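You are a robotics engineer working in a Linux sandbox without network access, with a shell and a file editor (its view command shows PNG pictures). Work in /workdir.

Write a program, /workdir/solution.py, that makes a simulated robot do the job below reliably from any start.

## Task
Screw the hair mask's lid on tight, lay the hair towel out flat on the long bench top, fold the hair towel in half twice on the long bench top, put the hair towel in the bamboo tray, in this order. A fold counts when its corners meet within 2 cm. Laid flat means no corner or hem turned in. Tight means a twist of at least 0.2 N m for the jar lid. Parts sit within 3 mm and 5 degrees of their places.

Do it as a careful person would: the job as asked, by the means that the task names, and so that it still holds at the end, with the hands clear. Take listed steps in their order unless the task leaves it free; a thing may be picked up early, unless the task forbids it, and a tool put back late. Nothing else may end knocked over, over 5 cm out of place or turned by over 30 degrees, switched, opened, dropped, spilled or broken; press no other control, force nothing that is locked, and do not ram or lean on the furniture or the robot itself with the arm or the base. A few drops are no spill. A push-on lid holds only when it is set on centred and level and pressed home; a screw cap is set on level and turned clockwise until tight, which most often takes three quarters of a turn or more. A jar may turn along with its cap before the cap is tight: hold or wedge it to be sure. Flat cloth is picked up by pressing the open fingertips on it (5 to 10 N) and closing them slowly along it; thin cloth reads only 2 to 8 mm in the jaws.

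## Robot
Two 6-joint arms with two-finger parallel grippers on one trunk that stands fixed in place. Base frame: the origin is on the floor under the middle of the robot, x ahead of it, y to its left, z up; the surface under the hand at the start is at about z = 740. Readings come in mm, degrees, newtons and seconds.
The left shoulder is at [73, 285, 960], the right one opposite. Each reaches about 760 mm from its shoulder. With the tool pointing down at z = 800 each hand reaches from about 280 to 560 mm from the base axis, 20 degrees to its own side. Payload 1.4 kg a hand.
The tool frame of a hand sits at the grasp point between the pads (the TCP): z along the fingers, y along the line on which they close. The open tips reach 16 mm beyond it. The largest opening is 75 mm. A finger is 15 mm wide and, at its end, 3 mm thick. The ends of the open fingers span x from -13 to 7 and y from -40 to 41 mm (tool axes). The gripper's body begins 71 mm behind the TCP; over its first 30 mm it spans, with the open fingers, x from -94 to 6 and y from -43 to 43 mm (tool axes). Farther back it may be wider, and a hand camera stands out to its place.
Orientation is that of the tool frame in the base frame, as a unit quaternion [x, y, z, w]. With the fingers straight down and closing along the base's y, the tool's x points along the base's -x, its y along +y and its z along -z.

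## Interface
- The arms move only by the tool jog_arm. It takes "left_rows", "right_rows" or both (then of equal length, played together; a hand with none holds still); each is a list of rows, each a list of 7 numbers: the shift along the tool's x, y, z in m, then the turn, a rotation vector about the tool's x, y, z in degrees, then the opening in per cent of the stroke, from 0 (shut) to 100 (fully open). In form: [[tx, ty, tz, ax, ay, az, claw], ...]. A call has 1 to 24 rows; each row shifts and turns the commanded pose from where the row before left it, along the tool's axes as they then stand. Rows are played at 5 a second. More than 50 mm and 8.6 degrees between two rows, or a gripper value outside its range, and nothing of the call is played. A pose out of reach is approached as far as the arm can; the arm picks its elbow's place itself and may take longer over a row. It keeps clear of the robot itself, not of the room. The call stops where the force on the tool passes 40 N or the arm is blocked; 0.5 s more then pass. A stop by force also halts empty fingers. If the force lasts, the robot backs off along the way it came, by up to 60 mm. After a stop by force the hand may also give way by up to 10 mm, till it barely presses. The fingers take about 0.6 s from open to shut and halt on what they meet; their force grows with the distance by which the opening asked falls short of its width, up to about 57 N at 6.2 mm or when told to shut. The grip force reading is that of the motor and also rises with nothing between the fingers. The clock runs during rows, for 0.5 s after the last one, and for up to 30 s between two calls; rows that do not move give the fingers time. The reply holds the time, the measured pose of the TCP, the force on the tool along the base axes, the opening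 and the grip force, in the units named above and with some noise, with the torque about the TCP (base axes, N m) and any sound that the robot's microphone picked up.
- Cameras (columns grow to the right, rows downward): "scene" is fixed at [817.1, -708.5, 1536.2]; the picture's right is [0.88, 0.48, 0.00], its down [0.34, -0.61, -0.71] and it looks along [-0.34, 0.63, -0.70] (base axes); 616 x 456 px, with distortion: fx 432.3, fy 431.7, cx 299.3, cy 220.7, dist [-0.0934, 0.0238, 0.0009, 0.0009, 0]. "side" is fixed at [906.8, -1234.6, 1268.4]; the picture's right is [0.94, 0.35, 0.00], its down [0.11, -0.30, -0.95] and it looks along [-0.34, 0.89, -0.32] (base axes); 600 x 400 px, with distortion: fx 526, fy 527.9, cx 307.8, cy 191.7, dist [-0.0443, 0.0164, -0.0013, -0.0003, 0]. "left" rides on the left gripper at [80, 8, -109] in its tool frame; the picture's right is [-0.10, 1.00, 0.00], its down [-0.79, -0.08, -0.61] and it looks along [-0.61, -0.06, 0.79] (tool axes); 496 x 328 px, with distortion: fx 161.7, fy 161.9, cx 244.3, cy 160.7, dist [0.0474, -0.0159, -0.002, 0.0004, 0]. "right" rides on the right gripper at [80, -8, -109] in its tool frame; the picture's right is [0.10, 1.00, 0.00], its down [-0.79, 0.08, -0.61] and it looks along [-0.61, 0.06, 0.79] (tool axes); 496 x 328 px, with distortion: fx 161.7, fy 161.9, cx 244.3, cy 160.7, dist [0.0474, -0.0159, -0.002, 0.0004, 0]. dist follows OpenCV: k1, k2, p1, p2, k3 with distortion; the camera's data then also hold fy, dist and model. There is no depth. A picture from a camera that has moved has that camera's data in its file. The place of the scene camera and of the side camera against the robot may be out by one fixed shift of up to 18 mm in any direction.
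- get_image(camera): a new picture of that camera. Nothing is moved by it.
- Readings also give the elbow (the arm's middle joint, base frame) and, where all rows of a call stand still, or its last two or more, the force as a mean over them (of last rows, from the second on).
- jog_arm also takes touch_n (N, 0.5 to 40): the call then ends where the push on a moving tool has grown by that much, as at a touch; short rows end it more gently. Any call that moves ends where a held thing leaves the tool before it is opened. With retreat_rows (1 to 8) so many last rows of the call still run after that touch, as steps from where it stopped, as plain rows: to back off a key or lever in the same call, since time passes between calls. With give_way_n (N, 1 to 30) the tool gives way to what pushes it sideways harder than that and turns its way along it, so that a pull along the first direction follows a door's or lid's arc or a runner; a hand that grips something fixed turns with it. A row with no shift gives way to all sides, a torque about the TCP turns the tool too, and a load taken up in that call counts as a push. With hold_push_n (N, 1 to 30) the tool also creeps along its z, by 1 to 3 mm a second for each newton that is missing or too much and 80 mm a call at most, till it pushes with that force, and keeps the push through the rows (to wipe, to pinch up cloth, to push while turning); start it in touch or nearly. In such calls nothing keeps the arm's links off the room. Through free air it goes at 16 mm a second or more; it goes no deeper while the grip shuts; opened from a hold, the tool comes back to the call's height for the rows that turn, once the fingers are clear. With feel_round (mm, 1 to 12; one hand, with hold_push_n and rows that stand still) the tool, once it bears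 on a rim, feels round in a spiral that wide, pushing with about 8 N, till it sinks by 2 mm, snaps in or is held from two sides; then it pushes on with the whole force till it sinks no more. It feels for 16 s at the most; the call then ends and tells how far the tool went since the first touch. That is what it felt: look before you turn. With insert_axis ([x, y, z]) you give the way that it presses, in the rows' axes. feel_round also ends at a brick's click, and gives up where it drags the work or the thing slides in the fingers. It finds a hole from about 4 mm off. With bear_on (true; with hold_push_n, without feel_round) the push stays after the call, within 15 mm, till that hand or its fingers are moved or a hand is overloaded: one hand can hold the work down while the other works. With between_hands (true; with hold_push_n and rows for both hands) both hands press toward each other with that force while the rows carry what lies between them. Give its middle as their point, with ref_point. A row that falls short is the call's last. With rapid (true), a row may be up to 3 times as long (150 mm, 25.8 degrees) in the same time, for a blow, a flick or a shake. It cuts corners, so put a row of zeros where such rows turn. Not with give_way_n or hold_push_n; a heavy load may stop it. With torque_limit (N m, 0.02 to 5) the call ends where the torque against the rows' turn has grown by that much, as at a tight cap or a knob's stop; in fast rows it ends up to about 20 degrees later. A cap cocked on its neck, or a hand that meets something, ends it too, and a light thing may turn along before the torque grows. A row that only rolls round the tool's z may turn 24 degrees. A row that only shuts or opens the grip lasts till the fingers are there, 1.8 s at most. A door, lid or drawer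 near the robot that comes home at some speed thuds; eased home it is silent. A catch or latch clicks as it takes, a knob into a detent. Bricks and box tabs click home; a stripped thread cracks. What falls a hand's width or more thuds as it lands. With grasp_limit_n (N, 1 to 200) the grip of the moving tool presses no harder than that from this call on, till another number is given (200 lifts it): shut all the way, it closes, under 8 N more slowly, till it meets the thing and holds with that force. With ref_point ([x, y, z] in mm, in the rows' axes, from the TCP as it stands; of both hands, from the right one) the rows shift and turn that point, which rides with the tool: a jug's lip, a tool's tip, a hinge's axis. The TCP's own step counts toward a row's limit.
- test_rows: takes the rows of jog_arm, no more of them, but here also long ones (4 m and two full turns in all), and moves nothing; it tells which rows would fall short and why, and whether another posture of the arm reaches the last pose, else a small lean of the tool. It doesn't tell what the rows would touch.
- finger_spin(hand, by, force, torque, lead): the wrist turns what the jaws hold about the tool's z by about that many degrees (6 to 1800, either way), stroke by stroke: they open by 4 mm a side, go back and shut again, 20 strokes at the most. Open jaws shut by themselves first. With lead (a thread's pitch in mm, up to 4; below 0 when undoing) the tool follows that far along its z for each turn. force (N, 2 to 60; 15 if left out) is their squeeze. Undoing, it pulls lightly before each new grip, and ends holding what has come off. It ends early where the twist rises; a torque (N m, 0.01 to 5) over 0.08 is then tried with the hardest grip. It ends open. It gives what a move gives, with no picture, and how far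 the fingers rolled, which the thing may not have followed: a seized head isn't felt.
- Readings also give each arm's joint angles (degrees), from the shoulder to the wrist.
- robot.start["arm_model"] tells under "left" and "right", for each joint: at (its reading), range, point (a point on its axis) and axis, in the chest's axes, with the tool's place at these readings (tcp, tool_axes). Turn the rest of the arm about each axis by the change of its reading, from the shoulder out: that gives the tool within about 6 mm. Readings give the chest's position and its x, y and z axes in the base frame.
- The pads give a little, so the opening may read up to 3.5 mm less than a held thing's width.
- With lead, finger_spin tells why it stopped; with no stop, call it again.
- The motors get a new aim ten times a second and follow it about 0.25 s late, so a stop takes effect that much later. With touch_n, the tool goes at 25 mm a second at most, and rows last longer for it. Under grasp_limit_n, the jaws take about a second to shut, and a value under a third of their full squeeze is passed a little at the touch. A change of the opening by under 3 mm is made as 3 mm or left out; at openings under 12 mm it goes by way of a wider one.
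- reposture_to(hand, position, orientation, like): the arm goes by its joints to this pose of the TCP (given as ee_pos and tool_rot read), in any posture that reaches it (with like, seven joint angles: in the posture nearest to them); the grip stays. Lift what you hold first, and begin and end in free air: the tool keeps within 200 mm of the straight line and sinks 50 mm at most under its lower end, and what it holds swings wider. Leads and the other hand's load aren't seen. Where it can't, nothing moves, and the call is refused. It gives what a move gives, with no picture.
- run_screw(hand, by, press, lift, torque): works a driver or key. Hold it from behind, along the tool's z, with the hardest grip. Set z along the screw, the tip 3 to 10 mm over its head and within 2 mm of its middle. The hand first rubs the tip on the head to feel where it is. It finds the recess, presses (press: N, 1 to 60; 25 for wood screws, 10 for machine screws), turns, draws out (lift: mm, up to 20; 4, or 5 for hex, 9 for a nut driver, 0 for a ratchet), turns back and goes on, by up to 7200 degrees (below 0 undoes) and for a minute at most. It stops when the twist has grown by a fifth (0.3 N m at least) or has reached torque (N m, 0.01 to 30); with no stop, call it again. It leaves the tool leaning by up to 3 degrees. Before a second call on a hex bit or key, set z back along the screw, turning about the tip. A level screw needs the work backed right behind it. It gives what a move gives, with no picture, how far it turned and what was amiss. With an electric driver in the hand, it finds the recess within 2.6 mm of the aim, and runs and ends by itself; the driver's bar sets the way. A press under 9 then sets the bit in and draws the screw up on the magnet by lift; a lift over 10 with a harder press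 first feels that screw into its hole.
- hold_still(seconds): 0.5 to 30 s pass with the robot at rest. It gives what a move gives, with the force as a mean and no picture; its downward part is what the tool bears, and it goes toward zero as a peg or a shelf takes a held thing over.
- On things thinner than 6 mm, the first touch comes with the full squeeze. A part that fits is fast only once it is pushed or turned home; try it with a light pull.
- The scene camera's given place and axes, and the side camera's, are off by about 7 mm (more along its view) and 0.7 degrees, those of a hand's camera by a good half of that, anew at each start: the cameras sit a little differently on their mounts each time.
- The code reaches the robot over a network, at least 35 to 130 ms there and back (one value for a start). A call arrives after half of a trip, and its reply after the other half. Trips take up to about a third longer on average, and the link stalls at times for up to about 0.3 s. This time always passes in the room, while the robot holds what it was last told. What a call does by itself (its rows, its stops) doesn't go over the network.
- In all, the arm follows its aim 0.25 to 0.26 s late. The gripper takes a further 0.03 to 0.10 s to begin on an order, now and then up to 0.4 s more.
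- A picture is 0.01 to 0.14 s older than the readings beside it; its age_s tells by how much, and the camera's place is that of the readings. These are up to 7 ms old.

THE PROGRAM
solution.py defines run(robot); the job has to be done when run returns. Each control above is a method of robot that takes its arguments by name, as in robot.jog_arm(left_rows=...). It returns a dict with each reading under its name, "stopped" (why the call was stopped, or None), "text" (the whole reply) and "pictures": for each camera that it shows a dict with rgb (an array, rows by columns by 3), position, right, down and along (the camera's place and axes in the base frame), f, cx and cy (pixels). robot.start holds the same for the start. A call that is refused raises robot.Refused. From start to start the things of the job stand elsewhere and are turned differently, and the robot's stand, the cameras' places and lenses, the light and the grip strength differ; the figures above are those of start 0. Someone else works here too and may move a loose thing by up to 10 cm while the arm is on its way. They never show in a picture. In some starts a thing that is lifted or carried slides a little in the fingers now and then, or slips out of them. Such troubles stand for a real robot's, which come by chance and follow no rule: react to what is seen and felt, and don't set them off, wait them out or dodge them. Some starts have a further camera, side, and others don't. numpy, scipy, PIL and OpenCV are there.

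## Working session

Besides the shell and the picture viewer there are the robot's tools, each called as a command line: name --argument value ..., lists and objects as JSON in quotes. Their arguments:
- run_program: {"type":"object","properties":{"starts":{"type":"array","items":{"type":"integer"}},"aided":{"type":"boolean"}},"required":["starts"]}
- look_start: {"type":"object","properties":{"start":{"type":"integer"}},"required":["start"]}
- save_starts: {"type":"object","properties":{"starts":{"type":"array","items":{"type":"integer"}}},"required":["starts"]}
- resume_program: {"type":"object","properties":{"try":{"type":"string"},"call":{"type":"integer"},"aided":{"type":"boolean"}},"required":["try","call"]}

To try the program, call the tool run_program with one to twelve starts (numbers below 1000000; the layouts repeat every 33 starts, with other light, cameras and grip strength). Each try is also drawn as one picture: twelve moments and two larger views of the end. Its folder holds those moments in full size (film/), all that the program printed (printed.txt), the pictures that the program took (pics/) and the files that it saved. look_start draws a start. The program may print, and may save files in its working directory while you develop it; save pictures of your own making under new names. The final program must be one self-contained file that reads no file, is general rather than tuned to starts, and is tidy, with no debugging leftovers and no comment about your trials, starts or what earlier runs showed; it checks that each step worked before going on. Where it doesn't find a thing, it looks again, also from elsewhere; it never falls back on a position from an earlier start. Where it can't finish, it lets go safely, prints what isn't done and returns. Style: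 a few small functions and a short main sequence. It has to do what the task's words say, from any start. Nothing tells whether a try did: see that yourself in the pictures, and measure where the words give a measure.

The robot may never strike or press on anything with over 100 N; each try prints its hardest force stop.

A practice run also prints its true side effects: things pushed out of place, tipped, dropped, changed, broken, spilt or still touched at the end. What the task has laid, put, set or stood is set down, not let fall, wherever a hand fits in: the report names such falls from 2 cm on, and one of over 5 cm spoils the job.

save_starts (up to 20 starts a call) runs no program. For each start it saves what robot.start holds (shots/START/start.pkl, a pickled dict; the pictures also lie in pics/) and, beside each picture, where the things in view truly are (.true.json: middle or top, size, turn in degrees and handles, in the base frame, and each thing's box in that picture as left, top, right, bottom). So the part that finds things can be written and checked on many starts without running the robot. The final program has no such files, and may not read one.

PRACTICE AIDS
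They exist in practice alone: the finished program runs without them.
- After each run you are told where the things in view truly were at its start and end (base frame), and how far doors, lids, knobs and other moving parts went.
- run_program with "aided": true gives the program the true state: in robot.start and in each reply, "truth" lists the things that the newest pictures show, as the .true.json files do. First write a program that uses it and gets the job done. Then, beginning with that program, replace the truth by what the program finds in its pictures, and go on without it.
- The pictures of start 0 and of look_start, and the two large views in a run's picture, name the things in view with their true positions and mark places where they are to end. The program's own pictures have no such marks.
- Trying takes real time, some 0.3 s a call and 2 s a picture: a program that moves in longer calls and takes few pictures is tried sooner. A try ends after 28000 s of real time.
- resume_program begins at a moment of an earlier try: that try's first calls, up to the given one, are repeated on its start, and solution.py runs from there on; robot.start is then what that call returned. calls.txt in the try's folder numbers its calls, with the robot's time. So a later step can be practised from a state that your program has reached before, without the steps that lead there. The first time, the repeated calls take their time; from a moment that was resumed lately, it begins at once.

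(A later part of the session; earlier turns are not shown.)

```bash
cd /workdir; cat dev/src/b_sight.py
```

```text
# ------------------------------------------------------------------- cameras

class Camera:
    """A camera, fixed in the room or riding on an arm, with the error found in its mount."""

    def __init__(self, name, data, arm=None):
        self.name, self.arm, self.error = name, arm, np.zeros(6)
        self.place, self.axes = given_pose(data)
        if arm:
            tcp, tool = arm.read_pose
            self.place, self.axes = tool.T @ (self.place - tcp) - TIP, tool.T @ self.axes

    def adapt(self, pictures, bench):
        """Learn how warm and how bright the bench top looks to this camera."""
        points = grid(bench.centre, 800, 12).reshape(-1, 3)
        points = points[bench.outside(points) < 0]
        seen = np.concatenate([p.colours(p.pixels(points)) for p in pictures if p.camera is self])
        seen = seen[warmth(seen) > 0.05]
        self.wood, self.light = np.median(warmth(seen)), np.percentile(seen.sum(-1), 70)


def given_pose(data):
    return np.array(data['position']), np.array([data['right'], data['down'], data['along']]).T


def warmth(rgb):
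    """Above 0 for wood, about 0 for grey, well below 0 for the towel."""
    return (rgb[..., 0] - rgb[..., 2]) / (rgb.sum(-1) + 15)


# Corners of the parts of a hand that its own camera sees, in tool axes from the fingertips.
FINGER = np.array([[9, -1, 2], [9, 5, 2], [12, 25, -62], [12, 25, -95], [-35, -1, -85]])
PALM = np.array([[12, y, z] for y in (-44, 44) for z in (-79, -120)])


class Picture:
    def __init__(self, camera, data):
        self.camera = camera
        self.rgb = cv2.GaussianBlur(np.asarray(data['rgb'], np.float32), (0, 0), 0.6)
        self.focal = np.array([data['f'], data.get('fy', data['f'])])
        self.middle = np.array([data['cx'], data['cy']])
        self.dist = np.array(data.get('dist', np.zeros(5)), float)
        if camera.arm:
            place, axes = given_pose(data)
            tool = axes @ camera.axes.T
            self.read_tip = place - tool @ camera.place
            self.q = inverse(camera.arm.base, self.read_tip, tool)
        self.locate()
        self.hand = np.zeros(self.rgb.shape[:2], np.uint8)
        if camera.arm:
            finger = FINGER + [0, camera.arm.gap / 2, 0]
            for part in finger, finger * [1, -1, 1], PALM:
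                outline = self.pixels(self.tip + part @ self.tool.T).round().astype(np.int32)
                cv2.fillConvexPoly(self.hand, cv2.convexHull(outline), 1)

    def locate(self):
        camera, arm = self.camera, self.camera.arm
        self.tip, self.tool = chain(arm.base, self.q + arm.offset)[2:] if arm else (0, np.eye(3))
        self.place = self.tip + self.tool @ (camera.place + camera.error[:3])
        self.axes = self.tool @ camera.axes @ rotation(camera.error[3:])

    def distorted(self, xy):
        k1, k2, p1, p2 = self.dist[:4]
        square = (xy ** 2).sum(-1, keepdims=True)
        return (xy * (1 + k1 * square + k2 * square ** 2) + [p2, p1] * (square + 2 * xy ** 2)
                + 2 * np.array([p1, p2]) * xy.prod(-1, keepdims=True))

    def pixels(self, points):
        """Where points show; those out of view come far outside the picture."""
        local = (points - self.place) @ self.axes
        xy = local[..., :2] / np.maximum(local[..., 2:], 0.1 * norm(local)[..., None])
        inside = norm(xy)[..., None] < 1.85
        return np.where(inside, self.distorted(xy) * self.focal, -1e4) + self.middle

    def local_rays(self, pixels):
        xy = seen = (pixels - self.middle) / self.focal
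        for _ in range(6):
            xy = xy + seen - self.distorted(xy)
        return unit(np.concatenate([xy, np.ones_like(xy[..., :1])], -1))

    def rays(self, pixels):
        return self.local_rays(pixels) @ self.axes.T

    def colours(self, pixels):
        """The colours at these pixels, NaN outside the picture."""
        rows, columns = pixels[..., 1], pixels[..., 0]
        return np.stack([map_coordinates(plane, [rows, columns], order=1, cval=np.nan)
                         for plane in self.rgb.transpose(2, 0, 1)], -1)

    def tint(self, rgb):
        """Warmth beyond that of the bench top; NaN where the dark robot is in the way."""
        tint, light = warmth(rgb) - self.camera.wood, rgb.sum(-1) / self.camera.light
        hidden = (light < 0.15) | ((light < 0.5) & (abs(tint - GREY_TINT) < 0.065))
        return np.where(hidden, np.nan, tint)

    def tints(self, points):
        pixels = self.pixels(points)
        hidden = map_coordinates(self.hand, [pixels[..., 1], pixels[..., 0]], order=0)
        return np.where(hidden, np.nan, self.tint(self.colours(pixels)))

    def sharpness(self, points):
        """Pixels for each square millimetre of a level surface at these points."""
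        way = self.place - points
        return self.focal[0] ** 2 * abs(way[..., 2]) / norm(way) ** 3

    def edges(self, pixels, normal, feature, reach):
        """Near each pixel, where the feature falls most steeply along the normal, and how far."""
        steps = np.arange(-reach - 1.5, reach + 1.6, 0.5)
        line = pixels[:, None] + steps[:, None] * normal[:, None]
        along = normal[:, None, ::-1] * [1, -1]
        profile = feature(sum(self.colours(line + k * along) for k in (-1, 0, 1)) / 3)
        fall = np.nan_to_num(profile[:, :-4] - profile[:, 4:])
        best = fall[:, 1:-1].argmax(1)
        before, peak, after = (fall[np.arange(len(best)), best + k] for k in range(3))
        shift = steps[best + 3] + (after - before) / np.maximum(8 * peak - 4 * (before + after), 1e-9)
        clear = (np.maximum(before, after) <= peak) & (np.minimum(before, after) > 0)
        return pixels + shift[:, None] * normal, np.where(clear, peak, 0)

    def normals(self, points, outward):
        """In the picture, the outward direction of a level edge through each point."""
        pixels = self.pixels(points)
        normal = unit(self.pixels(points + np.cross(UP, outward)) - pixels)[:, ::-1] * [1, -1]
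        return normal * np.sign((normal * (self.pixels(points + outward) - pixels)).sum(1))[:, None]


# ------------------------------------------------------------ finding things

BENCH_SIZE, TRAY_SIZE, BOARD_SIZE = (810.0, 1400.0), (330.0, 220.0), (170.0, 80.0)
TRAY_HEIGHT, BOARD_HEIGHT = 30.0, 8.0
GREY_TINT, TRAY_TINT, TOWEL_TINT = -0.115, 0.08, -0.29


def grid(centre, half, step, height=0.0):
    """Points of a square on a level; the first index runs along x and the second along y."""
    steps = np.arange(-(half // step), half // step + 1) * step
    return at(centre, height) + np.stack(np.meshgrid(steps, steps, [0], indexing='ij'), -1)[:, :, 0]


class Shape:
    """A level rectangle whose first side runs along its yaw; with a radius it grows round."""

    def __init__(self, centre, yaw=0.0, size=(0, 0), height=0.0, radius=0.0):
        self.centre, self.yaw, self.size = at(centre, height), yaw, np.array(size, float)
        self.height, self.radius, self.axes = height, radius, turn(2, yaw)[:, :2]

    def point(self, local):
        return self.centre + np.asarray(local) @ self.axes.T

    def outside(self, points):
        """How far points lie outside it; below 0 inside."""
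        beyond = abs((points - self.centre) @ self.axes) - self.size / 2
        return norm(np.maximum(beyond, 0)) + np.minimum(beyond.max(-1), 0) - self.radius

    def outline(self, count):
        """So many points along each side, and the outward direction at each."""
        shares = np.linspace(-1, 1, count + 2)[1:-1, None]
        sides = np.array([[1, 0], [0, 1], [-1, 0], [0, -1]])
        points = np.concatenate([side + shares * side[::-1] for side in sides]) * self.size / 2
        return self.point(points), np.repeat(sides, count, 0) @ self.axes.T


def blend(pictures, points, vote, doubt=0.03):
    """The pictures' votes for these points, weighed by sharpness; 0 where none sees them."""
    votes = np.array([vote(picture, points) for picture in pictures])
    weights = np.array([p.sharpness(points) for p in pictures]) * ~np.isnan(votes)
    return (np.nansum(votes * weights, 0) / (weights.sum(0) + doubt)).astype(np.float32)


def match(votes, points, band, size=(0, 0), radius=0.0, allowed=True):
    """The shape with the most votes just inside its outline and the fewest just outside."""
    step, height = points[1, 0, 0] - points[0, 0, 0], points[0, 0, 2] - BENCH_Z
    around = grid([0, 0], norm(np.array(size)) / 2 + radius + band, step)
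    best = -np.inf, None
    for yaw in range(-90, 90, 2) if size[0] else [0]:
        outside = Shape([0, 0], yaw, size, radius=radius).outside(around)
        inner, outer = (np.clip(k * outside / step, 0, 1) * (abs(outside) < band) for k in (-1, 1))
        kernel = (inner / inner.sum() - outer / outer.sum()).astype(np.float32)
        score = cv2.filter2D(votes, -1, kernel, borderType=cv2.BORDER_CONSTANT) * allowed
        if score.max() > best[0]:
            best = score.max(), Shape(points.reshape(-1, 3)[score.argmax()], yaw, size, height, radius)
    return best


def like(tint):
    """A vote that is 1 for this tint, and -1 for the bench top and for what is far from both."""
    return lambda picture, points: np.clip(1.4 - 3 * abs(picture.tints(points) / tint - 1), -1, 1)


def find_bench(pictures):
    def wooden(picture, points):
        seen = picture.colours(picture.pixels(points))
        return np.where(seen.sum(-1) > 150, np.clip(warmth(seen) / 0.05 - 1.3, -1, 1), np.nan)

    points = grid([400, 100], 1600, 16)
    return match(blend(pictures, points, wooden, 0.003), points, 80, BENCH_SIZE)[1]


def find_tray(pictures, bench):
    points = grid(bench.centre, 780, 5, 0.6 * TRAY_HEIGHT)
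    votes = blend(pictures, points, like(TRAY_TINT))
    score, rough = match(votes, points, 30, TRAY_SIZE, allowed=bench.outside(points) < -80)
    return measure_tray(pictures, rough) if score > 0.5 else None


def measure_tray(pictures, rough):
    """The tray by its outline in the hands' pictures, or None if that is not near the rough place."""
    def moved(x):
        return Shape(rough.centre[:2] + x[:2], rough.yaw + x[2], TRAY_SIZE, TRAY_HEIGHT)

    def misfit(x):
        points = moved(x).outline(25)[0]
        return np.concatenate([x / 30] + [((picture.pixels(points - drop) - pixels) * normal).sum(1)[good]
                                          for picture, drop, pixels, normal, good in found])

    x = np.zeros(3)
    for reach in (14, 8, 4):
        (points, outward), found = moved(x).outline(25), []
        for picture in (picture for picture in pictures if picture.camera.arm):
            drop = (((picture.place - points) * outward).sum(1) > 0)[:, None] * TRAY_HEIGHT * UP
            normal = picture.normals(points - drop, outward)
            pixels, fall = picture.edges(picture.pixels(points - drop), normal, picture.tint, reach)
            inner, outer = (picture.tint(picture.colours(pixels + k * normal)) for k in (-2.5, 2.5))
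            good = (fall > 0.015) & (inner > TRAY_TINT / 2) & (abs(outer) < TRAY_TINT / 2)
            found.append((picture, drop, pixels, normal, good))
        x = least_squares(misfit, x, loss='soft_l1').x
    seen = sum(good.reshape(4, -1).sum(1) for *_, good in found)
    return moved(x) if min(seen[0] + seen[2], seen[1] + seen[3]) >= 10 else None


def find_board(pictures, bench, tray):
    """The board has the bench's colour, but it is paler and has sharp edges."""
    def paler(picture, points):
        seen = picture.colours(picture.pixels(points))
        wood = (abs(picture.tint(seen)) < 0.04).astype(np.float32)
        light = np.log(np.nan_to_num(seen.sum(-1)) + 1) * wood
        around = cv2.blur(light, (9, 9)) / (cv2.blur(wood, (9, 9)) + 1e-6)
        return np.where(wood > 0, np.clip((light - around) / 0.07, -1, 1), np.nan)

    points = grid([350, 0], 720, 3, BOARD_HEIGHT)
    votes = blend([picture for picture in pictures if picture.camera.arm], points, paler)
    votes *= (bench.outside(points) < -15) & (tray.outside(points) > 30)
    score, board = match(votes, points, 9, BOARD_SIZE)
    return board if score > 0.4 else None


class Round:
    """A round thing: its tint and the rings (radius, height) that make its outline."""

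    def __init__(self, name, tint, width, rings):
        self.name, self.tint, self.width, self.rings = name, tint, width, rings
        self.top_radius, self.height = rings[0]

    def search(self, pictures, near, half, allowed):
        """Its rough place within a square, or None."""
        points = grid(near, half, 3, self.height + 2)
        votes = blend(pictures, points, like(self.tint))
        score, shape = match(votes, points, 12, radius=self.top_radius, allowed=allowed(points))
        return at(shape.centre, 0) if score > 0.6 else None

    def measure(self, picture, foot):
        """The middle of its foot by its outline in one picture, or None."""
        circle = np.array([heading(angle) for angle in range(0, 360, 5)])
        normal, sign = circle[::2, :2], np.sign(self.tint)
        rings = np.concatenate([radius * circle + height * UP for radius, height in self.rings])
        for reach in (9, 5, 3):
            outline = rings[(picture.pixels(foot + rings) @ normal.T).argmax(0)]
            pixels, fall = picture.edges(picture.pixels(foot + outline), normal,
                                         lambda rgb: sign * picture.tint(rgb), reach)
            inner = picture.tint(picture.colours(pixels - 2.5 * normal))
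            outer = picture.tint(picture.colours(pixels + 2.5 * normal))
            good = (fall > 0.015) & (abs(inner / self.tint - 1) < 0.6) & (abs(outer) < 0.045)
            if good.sum() < 14:
                return None

            def misfit(shift):
                seen = picture.pixels(foot + flat(shift) + outline)
                return ((seen - pixels) * normal).sum(1)[good]

            foot = foot + flat(least_squares(misfit, [0, 0], loss='soft_l1').x)
        return foot


JAR = Round('jar', -0.07, 56, [(25, 56), (28, 44), (28, 40)])
LID = Round('lid', 0.12, 58, [(29, 14), (29, 0)])


# --------------------------------------------------------------- calibration

# How far the joints (degrees), a camera's mount (mm, degrees) and the fingertips (mm) may be out.
ARM_DOUBT = np.array([1.5, 2.0, 2.0, 3.0, 3.0, 3.0, 2.5, 2.5, 2.5, 0.3, 0.3, 0.3])
TIP_DOUBT = 4.0
PLAY = 0.35


def bench_edges(picture, bench, reach):
    """Rays (camera axes) to the edges of the bench top, with each one's place on the outline."""
    points, outward = bench.outline(70)
    normal = picture.normals(points, outward)
    pixels, fall = picture.edges(picture.pixels(points), normal, warmth, reach)
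    inner, outer = (picture.colours(pixels + k * normal) for k in (-3, 3))
    good = ((fall > 0.02) & (warmth(inner) > 0.07) & (warmth(outer) < 0.6 * warmth(inner))
            & (warmth(outer) > -0.1) & (outer.sum(-1) > 0.5 * inner.sum(-1))
            & (((points - picture.place) * outward).sum(1) > 0))
    return np.flatnonzero(good), picture.local_rays(pixels[good])


def edge_misfit(picture, points, outward, rays, slack):
    """How far the rays miss the edges, less what the play in the joints explains."""
    planes = unit(np.cross(points - picture.place, np.cross(UP, outward))) @ picture.axes
    miss = (planes * rays).sum(1) * picture.focal[0]
    weight = 1 / np.sqrt(1 + abs(miss) / slack)
    lever = np.cross(rays, planes) * weight[:, None] * picture.focal[0] * np.radians(PLAY)
    play = np.linalg.solve(lever.T @ lever + np.eye(3), lever.T @ (weight * miss))
    return np.r_[weight * miss - lever @ play, play, (picture.tip - picture.read_tip) / TIP_DOUBT]


def calibrate(pictures, rough):
    """Fit the bench, the joints' offsets and the hand cameras' mounts to the bench's edges."""
    cameras = list(dict.fromkeys(picture.camera for picture in pictures))

    def assume(x):
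        for camera, errors in zip(cameras, x[3:].reshape(-1, 12) * ARM_DOUBT):
            camera.arm.offset, camera.error = errors[:6], errors[6:]
        for picture in pictures:
            picture.locate()
        return Shape(rough.centre[:2] + 10 * x[:2], rough.yaw + x[2], BENCH_SIZE)

    def misfit(x):
        points, outward = assume(x).outline(70)
        return np.concatenate([x[3:], x[:3] / 5] + [
            edge_misfit(picture, points[index], outward[index], rays, reach / 4)
            for picture, (index, rays) in zip(pictures, found)])

    x = np.zeros(3 + 12 * len(cameras))
    for reach in (24, 24, 14, 14, 7, 7, 4, 4, 4):
        bench = assume(x)
        found = [bench_edges(picture, bench, reach) for picture in pictures]
        misses = misfit(x)
        slopes = [(misfit(x + step) - misses) / 0.01 for step in 0.01 * np.eye(len(x))]
        x = x - np.linalg.lstsq(np.transpose(slopes), misses, rcond=None)[0]
    return assume(x)
```

```bash
cd /workdir; cat dev/src/c_room.py dev/src/d_jar.py
```

```text
# ------------------------------------------------------------------ the room

# Places (x, y to the arm's own side, height) with pitch and roll from which a hand views the bench.
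VIEWS = [(300, 310, 215, 0, 0), (430, 330, 200, 3, 0), (400, 430, 170, 0, 75),
         (430, 170, 170, 0, -75), (600, 160, 130, 45, 0), (400, 160, 220, 6, 20),
         (560, 330, 300, 60, -40)]


class Room:
    """The robot and what it has found out about its bench."""

    def __init__(self, robot):
        self.robot, self.body = robot, Body(robot)
        self.cameras = {name: Camera(name, data, getattr(self.body, name, None))
                        for name, data in robot.start['pictures'].items()}
        self.places = {JAR: None, LID: None}
        self.bench = self.tray = self.board = self.heap = self.site = None
        self.slack = 0

    def look(self, name):
        return Picture(self.cameras[name], self.robot.get_image(camera=name)['pictures'][name])

    def tour(self, views):
        """Pictures of both hands from these views, and of the room's cameras."""
        pictures = []
        for x, y, height, pitch, roll in views:
            self.body.move({arm: arm.pose(at([x, y * arm.sign], height), pitch, roll * arm.sign)
                            for arm in self.body.arms}, speed=240)
            pictures += [self.look(arm.name) for arm in self.body.arms]
        return pictures + [self.look(name) for name, camera in self.cameras.items() if not camera.arm]

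    def survey(self):
        """Calibrate the arms and find the things on the bench."""
        pictures = [Picture(self.cameras[name], data) for name, data in self.robot.start['pictures'].items()]
        pictures += self.tour(VIEWS)
        self.bench = calibrate([p for p in pictures if p.camera.arm], find_bench(pictures))
        self.body.update(self.body.reply)
        for arm in self.body.arms:
            arm.aim = arm.aim + arm.offset
        for camera in self.cameras.values():
            camera.adapt(pictures, self.bench)
        self.take_stock(pictures)

    def take_stock(self, pictures):
        """Find the things in these pictures, and in more of them if one is missing."""
        for views in VIEWS[::-2], VIEWS, None:
            self.tray = find_tray(pictures, self.bench)
            if self.tray:
                self.board, self.heap = find_board(pictures, self.bench, self.tray), find_heap(pictures, self.bench)
                for thing in self.places:
                    self.places[thing] = thing.search(pictures, self.bench.centre, 780, self.is_open)
                if all(found is not None for found in (self.board, self.heap, *self.places.values())):
                    return
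            log('stock incomplete',self.tray,self.board,self.heap,self.places)
            if views:
                pictures = self.tour(views)
        raise Trouble('not all things can be found on the bench')

    def find_towel(self):
        """Look over the bench for the towel, and for the tray."""
        for views in VIEWS[1::2], VIEWS:
            pictures = self.tour(views)
            self.tray, self.heap = find_tray(pictures, self.bench) or self.tray, find_heap(pictures, self.bench)
            log('tray err',TRAYERR(self.tray))
            if self.heap:
                return
        raise Trouble('the towel is not on the bench')

    def follow_tray(self, picture):
        """Take the tray's place from this picture, where it shows well enough."""
        tray = measure_tray([picture], self.tray) or find_tray([picture], self.bench)
        log('tray err',TRAYERR(tray),'was',TRAYERR(self.tray))
        self.tray = tray or self.tray

    def nearest(self, point):
        return min(self.body.arms, key=lambda arm: norm(point - arm.base))

    def is_open(self, points):
        return (self.bench.outside(points) < 0) & (self.tray.outside(points) > 0)

    def support(self, point, radius):
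        """The height at which a round thing rests there: on the board, partly on it, or off it."""
        return BOARD_HEIGHT * np.clip(0.6 - self.board.outside(point) / radius * 0.6, 0, 1)

    def clearance(self, points, but=None):
        """The distance from these points to the nearest thing that stands on the bench."""
        things = [Shape(place, radius=thing.width / 2) for thing, place in self.places.items() if thing is not but]
        return np.min([shape.outside(points) for shape in things + [self.tray, self.heap]], 0)

    def free_spot(self, arm, wish, thing, room=75, least_x=230):
        """The clear, flat spot nearest to the wish where this hand can stand upright."""
        points = grid(arm.base, 420, 10).reshape(-1, 3)
        free = np.min([self.clearance(points, thing), self.board.outside(points) + 10,
                       20 - self.bench.outside(points)], 0)
        reach = abs(norm(points[:, :2] - arm.base[:2]) - 355)
        cost = norm(points - at(wish, 0)) + 20 * np.maximum(room - free, 0) + 1e4 * ((reach > 50) | (points[:, 0] < least_x))
        return points[cost.argmin()]


def parked(arm):
    return arm.pose(at([370, 450 * arm.sign], 220), 30)


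def find_heap(pictures, bench):
    points = grid(bench.centre, 780, 5, 10)
    blue = blend(pictures, points, like(TOWEL_TINT)) * (bench.outside(points) < 0) > 0
    _, labels, stats, _ = cv2.connectedComponentsWithStats(blue.astype(np.uint8))
    if stats[1:, cv2.CC_STAT_AREA].max(initial=0) < 150:
        return None
    inside = points[labels == 1 + stats[1:, cv2.CC_STAT_AREA].argmax()]
    centre, size, yaw = cv2.minAreaRect(inside[:, :2].astype(np.float32))
    return Shape(centre, yaw, size)


# ------------------------------------------------------------------- the jar

HOVER = 95.0
GRIP_HEIGHTS = {JAR: 16.0, LID: 2.5}
CARRY = 28.0
SEATED = 50.5
LID_GRIP = 51.0
HOLD_HEIGHT = 170.0
TIGHT = 0.55


def holds(arm, thing):
    return -3 < arm.gap - thing.width < 2


def round_grasp(room, arm, thing):
    """The tool's axes and the fingertips' height that suit a round thing where it stands."""
    foot, choices = room.places[thing], []
    for turned in range(-100, 101, 10):
        yaw = bearing(foot - arm.base) + turned
        fingers = Shape(foot, yaw).point([[[x, side * y] for x in (-8, 12) for y in (28, 44)] for side in (-1, 1)])
        under = BOARD_HEIGHT * (room.board.outside(fingers).min(1) < 3)
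        height = max(under.max() + 2, room.support(foot, thing.width / 2) * (thing is JAR) + GRIP_HEIGHTS[thing])
        try:
            tool = arm.pose(at(foot, height), yaw=yaw, lift=70)[1]
        except Trouble:
            continue
        cost = (abs(turned) / 30 + tilt_of(tool) + max(0, 20 - room.clearance(fingers, thing).min())
                + (thing is LID) * (2 * np.ptp(under) + under.max()))
        choices.append((cost, tool, height))
    for _, tool, height in sorted(choices, key=lambda choice: choice[0]):
        if foot[0] > 340 or all(room.body.allows(arm, at(foot - [6, 0, 0], up), tool) for up in (height, 50, HOVER)):
            return tool, height
    raise Trouble('the %s is out of reach' % thing.name)


def sight(room, picture, thing):
    """Where the picture shows the thing, near its last place, or None."""
    rough = thing.search([picture], room.places[thing], 140, room.is_open)
    return None if rough is None else thing.measure(picture, at(rough, room.support(rough, thing.width / 2)))


def pick_up(room, arm, thing):
    """Hover till the thing shows right under the hand, grip it and lift it a little.

    Returns the height of the fingertips over the thing's foot.
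    """
    body = room.body
    for _ in range(10):
        tool, height = round_grasp(room, arm, thing)
        arm.grip = 75
        body.move({arm: arm.pose(at(room.places[thing], HOVER), tilt_of(tool), yaw=yaw_of(tool))})
        seen = sight(room, room.look(arm.name), thing)
        log('seen',thing.name,seen,ERR(thing,seen),'height %.0f'%height,'tilt %.0f'%tilt_of(tool))
        if seen is None:
            room.take_stock(room.tour(VIEWS))
            continue
        moved, room.places[thing] = norm(flat(seen - room.places[thing])), seen
        if moved > 4:
            continue
        if body.move({arm: [(at(seen, height + 70), tool), (at(seen, height), tool)]}, speed=120):
            body.settle([arm])
            body.set_grip({arm: 0}, 5)
            REL('gripped',arm,thing)
            body.move({arm: (at(seen, height + CARRY), tool)}, speed=100)
            if holds(arm, thing):
                return height - (seen[2] - BENCH_Z)
            body.move({arm: (at(seen, height), tool)})
        body.set_grip({arm: 75}, 3)
        body.move({arm: (at(seen, height + 70), tool)})
    raise Trouble('the %s could not be picked up' % thing.name)


def upright(arm, point, height, roll=0):
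    return at(point, height), arm.posed(at(point, height), 0, 0, roll)


def carried(arm, point, height):
    """The pose over the point that faces outward and keeps what is held as level as it is."""
    return arm.pose(at(point, height), tilt_of(arm.goal()[1]))


def let_go(body, arm, point, height):
    """Lower what is held till it rests, and open the fingers."""
    body.move({arm: (at(point, height - 1), None)}, speed=60)
    body.press([arm], 2)
    body.set_grip({arm: 75}, 4)


def set_down(room, arm, thing, spot, height):
    start, end = (flat(point - arm.base) for point in (arm.tip, spot))
    between = arm.base + unit(start + end) * (norm(start) + norm(end)) / 2
    room.body.move({arm: [carried(arm, point, height + CARRY) for point in (between, spot)]},
                   speed=150, smooth=True)
    let_go(room.body, arm, spot, height)
    room.places[thing] = spot
    REL('set',arm,thing)
    room.body.move({arm: upright(arm, spot, HOVER)})


def lay_lid_on(room, arm, height):
    """Steer the held lid by the hand's camera, lay it on the jar and let go. Returns the hand's place."""
    body, aim = room.body, room.places[JAR]
    body.move({arm: (arm.goal()[0] + (HOVER - CARRY) * UP, None)})
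    for _ in range(8):
        beyond = 45 * unit(flat(aim - arm.base))
        body.move({arm: carried(arm, aim + beyond, HOVER + height)}, speed=150)
        body.settle([arm], 1.0)
        picture = room.look(arm.name)
        jar, lid = sight(room, picture, JAR), LID.measure(picture, arm.tip - height * UP)
        log('lay: jar',jar,ERR(JAR,jar),'lid',None if lid is None else lid-arm.tip,ERR(LID,lid))
        if jar is None:
            raise Trouble('the jar is not where it was set down')
        room.places[JAR] = jar
        miss = flat(jar + beyond - (arm.tip if lid is None else lid))
        aim = aim + miss
        if norm(miss) < 2.5:
            break
    body.move({arm: [carried(arm, aim, HOVER + height), carried(arm, aim, JAR.height + 8 + height)]}, speed=100)
    body.settle([arm], 1.0)
    LJ('over',arm)
    let_go(body, arm, aim, SEATED + height)
    LJ('laid',arm)
    return aim


def align(body, arm, place):
    """Close the jaws on jar and lid together from several sides, till the lid drops onto the neck."""
    for roll in 0, 90, 45, 0:
        body.move({arm: upright(arm, place, 32, roll)}, speed=80)
        body.settle([arm])
        body.set_grip({arm: 50}, 6)
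        body.set_grip({arm: 75}, 3)
        LJ('clamp',arm)


def grip_lid(body, arm, place, height, roll):
    """Go round the lid with open jaws and grip it anew. True if the lid is between them."""
    body.set_grip({arm: 75}, 3)
    body.move({arm: upright(arm, place, height, roll)}, speed=80)
    body.settle([arm])
    body.set_grip({arm: 0}, 4)
    LJ('regrip',arm,(body.left.gap,body.left.tip))
    return holds(arm, LID)


def thread_on(body, arm, place):
    """Turn the lid back till it lies level on the neck, then onto the thread. True if it is held."""
    if not grip_lid(body, arm, place, LID_GRIP + 1, 0):
        return False
    LJ('grip',arm)
    body.press([arm], 12)
    body.move({arm: upright(arm, place, LID_GRIP + 1, 95)}, push=5)
    for height, roll in (LID_GRIP, 95), (LID_GRIP - 1, 10):
        body.press([arm], 12)
        body.move({arm: upright(arm, place, LID_GRIP, -100)}, push=12)
        body.press([arm], 0)
        LJ('turned',arm)
        if not grip_lid(body, arm, place, height, roll):
            return False
    return True


def meeting_place(room, holder, turner):
    """Where one hand can hold the jar from the side while the other turns the lid from above."""
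    def leeway(point):
        poses = {holder: (point, holder.posed(point, 90)), turner: upright(turner, point, HOLD_HEIGHT + 38)}
        return min(-25 - room.bench.outside(point),
                   *(arm.leeway(inverse(arm.base, *pose)) for arm, pose in poses.items()))

    wish = at([370, -150], HOLD_HEIGHT)
    points = grid(wish, 100, 10, HOLD_HEIGHT).reshape(-1, 3)
    return max(points, key=lambda point: min(leeway(point), 5) - norm(point - wish) / 40)


def twist_home(body, turner, holder):
    """Turn the lid in strokes till the twist shows that it is tight. True if it got so."""
    place, apart = turner.goal()[0], turner.tip - holder.tip - 1.5 * UP
    for _ in range(8):
        height = place[2] - BENCH_Z
        free = body.move({turner: upright(turner, place, height, -90)}, spin=20, torque_limit=0.3)
        LJ('stroke %s'%free,turner,body.left.torque*10)
        roll, tight = turner.q[5], False
        while not (free or tight) and roll > -108:
            roll -= 3
            body.move({turner: upright(turner, place, height, roll)}, spin=10)
            LJ('more %.0f'%roll,turner,body.left.torque*10)
            tight = abs(turner.torque[2]) > TIGHT
        body.move({turner: upright(turner, place, height, turner.q[5] + 2 * tight)})
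        if tight:
            return True
        body.set_grip({turner: 75}, 3)
        body.settle([holder])
        place = holder.tip + apart
        if not any(grip_lid(body, turner, place, place[2] - BENCH_Z - lower, 10) for lower in (0, 5, 10)):
            raise Trouble('the lid cannot be gripped again')
    return False


def tighten(room, turner, spot):
    """Lift the jar by its lid, hold it with the other hand and turn the lid tight.

    Returns False if the lid came up alone; it is still in the hand then.
    """
    body, holder = room.body, room.body.other(turner)
    point = meeting_place(room, holder, turner)
    level = holder.pose(point, 90)[1]
    before = holder.pose(point - 80 * level[:, 2], 90)
    waiting = holder.pose(at([point[0] - 10, point[1] + 270 * holder.sign], 200), 60)
    body.move({holder: holder.pose(at([390, 300 * holder.sign], 220), 45)})
    body.move({turner: [upright(turner, spot, 80, 10), upright(turner, point, HOLD_HEIGHT + 36, 10)],
               holder: [waiting, before]}, speed=150)
    body.settle([turner])
    LJ('up',turner)
    if not holds(turner, LID):
        raise Trouble('the lid slipped out of the hand')
    body.move({holder: (point + 8 * level[:, 2], level)}, speed=100)
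    body.settle([holder])
    body.set_grip({holder: 0}, 5)
    held = holder.gap > 45
    log('holder',holder.gap,holder.tip-holder.goal()[0])
    tight = held and twist_home(body, turner, holder)
    body.set_grip({holder: 75}, 3)
    body.move({holder: [before, waiting]})
    body.move({holder: parked(holder), turner: upright(turner, spot, HOVER)})
    if held and not tight:
        set_down(room, turner, JAR, spot, LID_GRIP - 2)
        raise Trouble('the lid does not get tight')
    return tight


def close_jar(room):
    """Stand the jar on a free spot, screw the lid on tight and put the jar out of the way."""
    body, arm = room.body, room.body.right
    body.move({body.left: parked(body.left), arm: arm.pose(at([400, -300], 170))})
    spot = room.free_spot(arm, [380, -130], JAR, 100, 300)
    set_down(room, arm, JAR, spot, pick_up(room, arm, JAR))
    height = pick_up(room, arm, LID)
    if room.board.outside(room.places[LID]) < LID.width / 2 + 5:
        set_down(room, arm, LID, room.free_spot(arm, room.places[LID], LID, 95), height + 2)
        height = pick_up(room, arm, LID)
    for _ in range(3):
        place = lay_lid_on(room, arm, height)
        align(body, arm, place)
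        if not thread_on(body, arm, place):
            body.set_grip({arm: 75}, 3)
            body.move({arm: upright(arm, place, HOVER + 30)})
            raise Trouble('the lid fell off the jar')
        if tighten(room, arm, at(place, 0)):
            del room.places[LID]
            set_down(room, arm, JAR, room.free_spot(arm, [180, -600], JAR, 55), LID_GRIP - 2)
            return
        height = GRIP_HEIGHTS[LID]
    raise Trouble('the lid does not take to the thread')
```

```bash
cd /workdir; cat dev/src/e_towel.py
```

```text
# ----------------------------------------------------------------- the towel

WIDTH, LENGTH = 262.0, 436.0
HELD = WIDTH / 2 - 9
JAWS = 44.0
REACH = 650.0
PINCH_PUSH = 7.0


def find_site(room):
    """Where the towel can lie flat with its corners in reach: x of the shape points away."""
    centres, best = grid([450, 0], 420, 7)[35:85].reshape(-1, 3), (np.inf, None)
    things = (room.tray.outline(12)[0], 22), (room.board.outline(12)[0], 12), (room.places[JAR][None], 90)
    for yaw in range(-30, 61, 5):
        towel = Shape([0, 0], yaw, (WIDTH, LENGTH))
        margins = [towel.outside(points - centres[:, None]).min(1) - gap for points, gap in things]
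        margins.append(-25 - room.bench.outside(centres[:, None] + towel.outline(4)[0]).max(1))
        cost = abs(yaw) / 3 + sum(12 * np.maximum(-margin, 0) + np.maximum(20 - margin, 0) for margin in margins)
        for arm in room.body.arms:
            near, far, wrist = ((centres + towel.point([x, 180 * arm.sign]) - arm.base)[:, :2]
                                for x in (-HELD, HELD, HELD - 170))
            cost += np.maximum(norm(far) - 520, 0) / 2 + 10 * np.maximum(norm(wrist) - 485, 0)
            cost += 4 * np.maximum(220 - near[:, 0], 0) + 4 * np.maximum(295 - norm(near), 0) + norm(wrist) / 50
        if cost.min() < best[0]:
            best = cost.min(), Shape(centres[cost.argmin()], yaw, (WIDTH, LENGTH))
    return best[1]


def cloth(picture, points):
    """A vote that is 1 on the towel and -1 off it."""
    return np.clip((TOWEL_TINT / 2 - 0.01 - picture.tints(points)) / 0.06, -1, 1)


class Patch:
    """The towel as pictures show it from above, within a square."""

    def __init__(self, room, pictures, centre, half, height=5.0):
        self.grid = grid(centre, half, 2, height)
        self.votes = blend(pictures, self.grid, cloth, 0.002)
        blue = ((self.votes > 0) & (room.bench.outside(self.grid) < 0)).astype(np.uint8)
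        blue = cv2.morphologyEx(blue, cv2.MORPH_OPEN, np.ones((2, 2), np.uint8))
        blue[:-1, :-1] = blue[1:, 1:]
        _, labels, stats, _ = cv2.connectedComponentsWithStats(blue)
        large = np.flatnonzero(stats[1:, cv2.CC_STAT_AREA] > 100) + 1
        self.mask = np.isin(labels, large)
        self.points = self.grid[self.mask]

    def tip(self, direction):
        """The point that sticks out farthest in this direction."""
        if not len(self.points):
            raise Trouble('the towel is not where it was laid')
        return self.points[(self.points @ direction).argmax()]

    def around(self, point, radius):
        return self.points[norm(self.points - point) < radius]

    def footing(self, arm, yaw, direction):
        """The farthest place in this direction where the arm's open jaws, across the yaw, both stand on cloth."""
        jaws = Shape([0, 0], yaw, (18, JAWS + 10)).outside(grid([0, 0], 36, 2)) < 0
        places = self.grid[cv2.filter2D(self.mask * 1.0, -1, jaws / jaws.sum()) > 0.97]
        places = places[norm((places - arm.base)[:, :2]) < REACH]
        if not len(places):
            raise Trouble('the towel is not where it was laid')
        return places[(places @ direction).argmax()]


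def view(arm, point, height=130.0):
    """The pose from which the hand's camera has this point in the middle of its free view."""
    for pitch in range(0, 66, 3):
        back, _, up = turn(1, -pitch) @ [-83, 0, 125]
        ahead = back + (height + up) * np.tan(np.radians(pitch + 12))
        tip = at(point - ahead * unit(flat(point - arm.base)), height)
        if arm.reaches(tip, arm.posed(tip, pitch)):
            break
    return arm.pose(tip, pitch)


def find_end(room, arm, guess, direction):
    """A place for a pinch just inside the towel's farthest tip in this direction, or None."""
    for _ in range(5):
        arm.grip = 56
        room.body.move({arm: view(arm, guess)})
        patch = Patch(room, [room.look(arm.name)], guess, 200)
        if not len(patch.points):
            return None
        tip = patch.tip(direction)
        last, guess = guess, patch.around(tip, 50).mean(0)
        log('end',arm.name,tip[:2],guess[:2],NEAR(tip))
        if norm(flat(guess - last)) < 20:
            return guess
    return None


def least_tilt(arm, point, yaw, drift=0):
    """How far the hand must tilt to come down on the point, and drift from it, with its jaws across the yaw."""
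    places = at(point, 0), at(point, 45), at(point + drift, 0)
    return next((tilt for tilt in range(46) if all(arm.reaches(p, leaning(yaw, tilt)) for p in places)), np.inf)


def level_jaws(arm, point, yaw, drift=0):
    """The tool's axes for a pinch, with the jaws as nearly across the yaw as the arm allows."""
    for turned in sorted(range(-90, 91, 10), key=abs):
        tilt = least_tilt(arm, point, yaw + turned, drift)
        if tilt < np.inf:
            return leaning(yaw + turned, tilt)
    raise Trouble('the %s hand cannot reach the towel' % arm.name)


def over(arm, place, height, share=0):
    """The pose for a pinch at a place: (point, yaw, drift). The drift is the hand's way while it closes."""
    point, _, drift = place
    tool = level_jaws(arm, *place)
    return at(point + share * drift, height + 8 * np.sin(np.radians(tilt_of(tool)))), tool


def touch(body, places, opening):
    """Press the open fingertips on the cloth."""
    for arm in places:
        arm.grip = opening
    body.move({arm: [over(arm, place, 40), over(arm, place, 14)] for arm, place in places.items()}, speed=130)
    body.settle(places, 2.5)
    body.move({arm: over(arm, place, 4) for arm, place in places.items()}, speed=25, push=PINCH_PUSH)


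def gather(body, places):
    """Close the pressing fingertips along the cloth. True if all hands hold it."""
    body.move({arm: over(arm, place, 4, 1) for arm, place in places.items()}, push=PINCH_PUSH, opening=0, rows=8)
    body.press(places, PINCH_PUSH)
    log('pinch',[(a.name,a.gap,round(tilt_of(a.tool))) for a in places])
    return all(map(has_cloth, places))


def pinch(body, places, opening):
    touch(body, places, opening)
    return gather(body, places)


def has_cloth(arm):
    return arm.grip == 0 and 1.5 < arm.gap < 30


def carry(body, routes, speed=120):
    """Move hands that hold the towel, and make sure that they still do."""
    if not body.move(routes, speed, smooth=True):
        raise Trouble('a hand met something')
    if not all(map(has_cloth, routes)):
        raise Trouble('the towel slipped out of the fingers')


def release(body, drifts, opening):
    """Open the fingers while they press lightly, which spreads the pinched cloth, and rise."""
    body.press(drifts, 3)
    body.move({arm: arm.shifted(drift) for arm, drift in drifts.items()}, push=3, opening=opening, rows=6)
    body.move({arm: arm.shifted(55 * UP) for arm in drifts}, speed=140)


def grab_end(room, arm, guess, direction, inset=0):
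    """Pinch the towel at its farthest tip in this direction, or this much farther in."""
    for attempt in range(3):
        guess = find_end(room, arm, guess, direction)
        if guess is None:
            break
        point = guess - (inset + 8 * attempt) * direction
        if pinch(room.body, {arm: (point, bearing(point - arm.base), np.zeros(3))}, 52 + 8 * attempt):
            return
        release(room.body, {arm: np.zeros(3)}, 52)
    raise Trouble('the towel could not be pinched')


def lay_tail(room, arm):
    """Let the towel hang from one hand, then draw it down so that its lowest corner trails.

    Returns the tip of that corner, as the other hand sees it.
    """
    body, site, other = room.body, room.site, room.body.other(arm)
    x = site.centre[0] - 20
    y = arm.sign * max(arm.sign * site.centre[1] - 160, 300 - np.sqrt(650 ** 2 - (x - 60) ** 2))
    start = arm.goal()[0]
    rise = [arm.pose(at(start, 200), 25), arm.pose(at((start + at([x, y], 0)) / 2, 470), 70)]
    carry(body, {arm: rise + [arm.pose(at([x, y], 530), 75)]}, 240)
    TW('hang')
    body.move({arm: [arm.pose(at([x, y + arm.sign * along], height), pitch)
                     for along, height, pitch in ((40, 480, 65), (280, 250, 40), (520, 65, 15))]}, smooth=True)
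    TW('tail')
    middle = at([x, y + 80 * arm.sign], 0)
    body.move({other: view(other, middle, 220)})
    return Patch(room, [room.look(other.name)], middle, 300).tip(heading(90 * other.sign))


def facing(arm, point, yaw, tilt=0):
    """The hand with its jaws across this yaw; near the bench both fingertips are at one height."""
    if point[2] < BENCH_Z + 60:
        return arm.pose(point, tilt, yaw=yaw)
    return arm.pose(point, tilt, np.clip(wrap(yaw - bearing(point - arm.base)), -100, 100))


def both(body, site, half, *stops):
    """Routes for hands that hold a line 2 * half long across the site: stops are (x, height, tilt)."""
    return {arm: [facing(arm, at(site.point([x, half * arm.sign]), height), site.yaw, tilt)
                  for x, height, tilt in stops] for arm in body.arms}


def stretch(body, site, stop):
    """Lift the cloth and draw the hands apart till it is taut. Returns half their distance."""
    half = norm(flat(body.left.tip - body.right.tip)) / 2 - 10
    carry(body, {arm: [arm.shifted(40 * UP)] + route for arm, route in both(body, site, half, stop).items()}, 200)
    while half < 260:
        half += 12
        body.move(both(body, site, half, stop), speed=60)
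        taut = norm(body.left.tip - body.right.tip) / 2
        if half - taut > 10:
            break
    return taut


def clear_line(room, half, x):
    """The site, moved along its length till hands that let go at x, half out from its middle, miss the tray."""
    site = room.site
    side = np.sign((room.tray.centre - site.centre) @ site.axes[:, 1])
    shift = next((s for s in range(0, 60, 5) if room.tray.outside(site.point([x, side * (half + JAWS - s)])) > 22), 60)
    if shift: log('   clear shift',shift)
    return Shape(site.point([0, -side * shift]), site.yaw)


def hold_diagonal(room, folded):
    """Get two opposite corners into the hands: the lowest point of a hanging towel is a corner.

    A folded towel is first taken well inside its edges, where only its top layer is caught.
    """
    body = room.body
    way = unit(flat(body.left.base - room.heap.centre))
    tip = room.heap.centre + 120 * way
    for hanging in range(5):
        holder = room.nearest(tip)
        taker = body.other(holder)
        body.move({taker: parked(taker)})
        grab_end(room, holder, tip - 30 * way, way, 25 * (folded and not hanging))
        tip, way = lay_tail(room, holder), heading(90 * taker.sign)
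        log('tip',tip[:2],NEAR(tip),'apart %.0f'%norm(flat(tip - holder.tip)))
        if hanging and norm(flat(tip - holder.tip)) > 400:
            return grab_end(room, taker, tip - 30 * way, way)
        body.set_grip({holder: 56}, 3)
        body.move({holder: holder.shifted(80 * UP)})
    raise Trouble('the towel does not hang open')


def lay_flaps(room):
    """Stretch the diagonal and lay it down, with the two other corners trailing outward."""
    body = room.body
    half = stretch(body, room.site, (100, 290, 35))
    TW('diagonal')
    line = clear_line(room, half, -108)
    body.move(both(body, line, half, (140, 215, 30), (-10, 80, 15), (-108, 14, 5)), smooth=True, speed=160)
    release(body, {arm: np.zeros(3) for arm in body.arms}, 52)
    TW('flaps')


def hem_signs(picture, points):
    """Where a hem shows that runs along the second index: as an outline, or as a thin shadow."""
    def beside(plane, steps):
        return np.roll(plane, steps, 0), np.roll(plane, -steps, 0)

    rgb = picture.colours(picture.pixels(points))
    on, light = (cv2.blur(np.nan_to_num(plane).astype(np.float32), (15, 1))
                 for plane in (cloth(picture, points), np.log(rgb.sum(-1) + 10)))
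    inner, outer = beside(on, 4)
    shadow = (np.minimum(*beside(light, 3)) - light) / 0.03 - 0.4
    return np.clip(np.where(outer > 0.5, shadow, -outer), 0, 1) * (inner > 0.5)


def find_hem(pictures, site, side):
    """The long hem that lies on top and faces this side (1 is far), and how much of it shows."""
    lattice, best = grid([0, 0], 330, 2)[70:-70, :, :2] * [side, 1], (-1, None)
    for turned in range(-44, 45, 4):
        points = Shape(site.centre, site.yaw + turned, height=6).point(lattice)
        signs = np.max([hem_signs(picture, points) for picture in pictures], 0)
        near = cv2.blur(cv2.dilate(signs, np.ones((9, 1))), (1, 5))
        score = cv2.blur(near, (int(LENGTH / 2), 1), borderType=cv2.BORDER_CONSTANT)
        if score.max() > best[0]:
            best = score.max(), Shape(points.reshape(-1, 3)[score.argmax()], site.yaw + turned)
    return best


def lay_edge(room, side):
    """Brush the hanging towel's free edge onto the bench and draw the held edge to this side."""
    body = room.body
    half = min(stretch(body, room.site, (-150 * side, 300, 5)), LENGTH / 2)
    TW('edge')
    line = clear_line(room, half, side * HELD)
    stops = (-150, 262, 5), (-140, 225, 5), (-45, 125, 5), (65, 40, 5), (HELD, 9, 5)
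    body.move(both(body, line, half, *[(side * x, *rest) for x, *rest in stops]), smooth=True, speed=160)
    release(body, {arm: line.axes[:, 1] * arm.sign * JAWS / 2 for arm in body.arms}, JAWS)
    TW('released')


def boxed(points, yaw):
    """The smallest rectangle round the points, with its yaw as near to this one as can be."""
    centre, size, turned = cv2.minAreaRect(points[:, :2].astype(np.float32))
    quarters = round((yaw - turned) / 90)
    return Shape(centre, turned + 90 * quarters, size[::-1] if quarters % 2 else size)


def outline(room, pictures, expected):
    """The rectangle that the towel fills, and the depth of the deepest dent in it."""
    patch = Patch(room, pictures, expected.centre, expected.size[1] / 2 + 160)
    if not len(patch.points):
        raise Trouble('the towel is not where it was laid')
    box = boxed(patch.points, expected.yaw)
    missing = cv2.distanceTransform(1 - patch.mask.astype(np.uint8), cv2.DIST_L2, 5) * 2
    return box, missing[box.outside(patch.grid) < 0].max()


def bluntness(room, picture, box, key):
    """How much of the tip is missing at the corner key = (far or near, left or right)."""
    patch = Patch(room, [picture], box.point(key * box.size / 2), 160, 4)
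    if not len(patch.points):
        return np.inf
    near = patch.around(patch.tip(box.axes @ key), 100)
    square = boxed(near, box.yaw)
    return norm((near - square.point(key * (square.size + 2) / 2))[:, :2]).min()


class Sheet:
    """The towel as it lies, seen from above each of its corners."""

    def __init__(self, room, expected, first=1):
        body, pictures = room.body, {}
        for side in first, -first:
            body.move({arm: view(arm, expected.point([side, arm.sign] * expected.size / 2 * [0.65, 0.8]), 170)
                       for arm in body.arms})
            pictures.update({(side, arm.sign): room.look(arm.name) for arm in body.arms})
        self.pictures = list(pictures.values())
        self.box, dent = outline(room, self.pictures, expected)
        blunt = max(bluntness(room, picture, self.box, key) for key, picture in pictures.items())
        self.flat = dent < 28 and blunt < 10 and all(self.box.size > [WIDTH - 8, LENGTH - 18])
        log('sheet',self.flat,self.box.centre[:2],'%.1f'%self.box.yaw,self.box.size,'dent %.0f blunt %.0f'%(dent,blunt)); TW('   ')


def hem_ends(room, hem, side):
    """For each hand, the place for a pinch at its end of the hem, as seen from right above."""
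    body, frame = room.body, hem.axes * [side, 1]
    places = {arm: hem.centre + frame @ [-9, (LENGTH / 2 - 27) * arm.sign] for arm in body.arms}
    for _ in range(3):
        body.move({arm: view(arm, places[arm], 120) for arm in body.arms})
        last, places = places, {
            arm: Patch(room, [room.look(arm.name)], places[arm], 130).footing(arm, hem.yaw, frame @ [0.7, arm.sign])
            for arm in body.arms}
        for arm in body.arms: log('hem end',arm.name,places[arm][:2],NEAR(places[arm]))
        if max(norm(flat(places[arm] - last[arm])) for arm in body.arms) < 25:
            break
    return places


def inward(arm, hem):
    """The way a hand goes while it closes, so that its inner finger stands still."""
    return -JAWS / 2 * arm.sign * hem.axes[:, 1]


def take_hem(room, hem, side):
    """Grip both ends of a long hem. True if both hands hold."""
    places = hem_ends(room, hem, side)
    return pinch(room.body, {arm: (place, hem.yaw, inward(arm, hem)) for arm, place in places.items()}, JAWS)


def lay_flat(room, folded):
    """Open the towel, then lift it by its top hem and lay it out, from either side in turn, till it is flat."""
    hold_diagonal(room, folded)
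    lay_flaps(room)
    side = 1
    for _ in range(9):
        sheet = Sheet(room, room.site, -side)
        if sheet.flat:
            return sheet.box
        score, hem = find_hem(sheet.pictures, room.site, side)
        log('hem %.2f'%score,hem.yaw-room.site.yaw)
        if score < 0.6:
            break
        if take_hem(room, hem, side):
            lay_edge(room, side)
            side = -side
        else:
            release(room.body, {arm: -inward(arm, hem) for arm in room.body.arms}, JAWS)
    raise Trouble('the towel does not come to lie flat')
```

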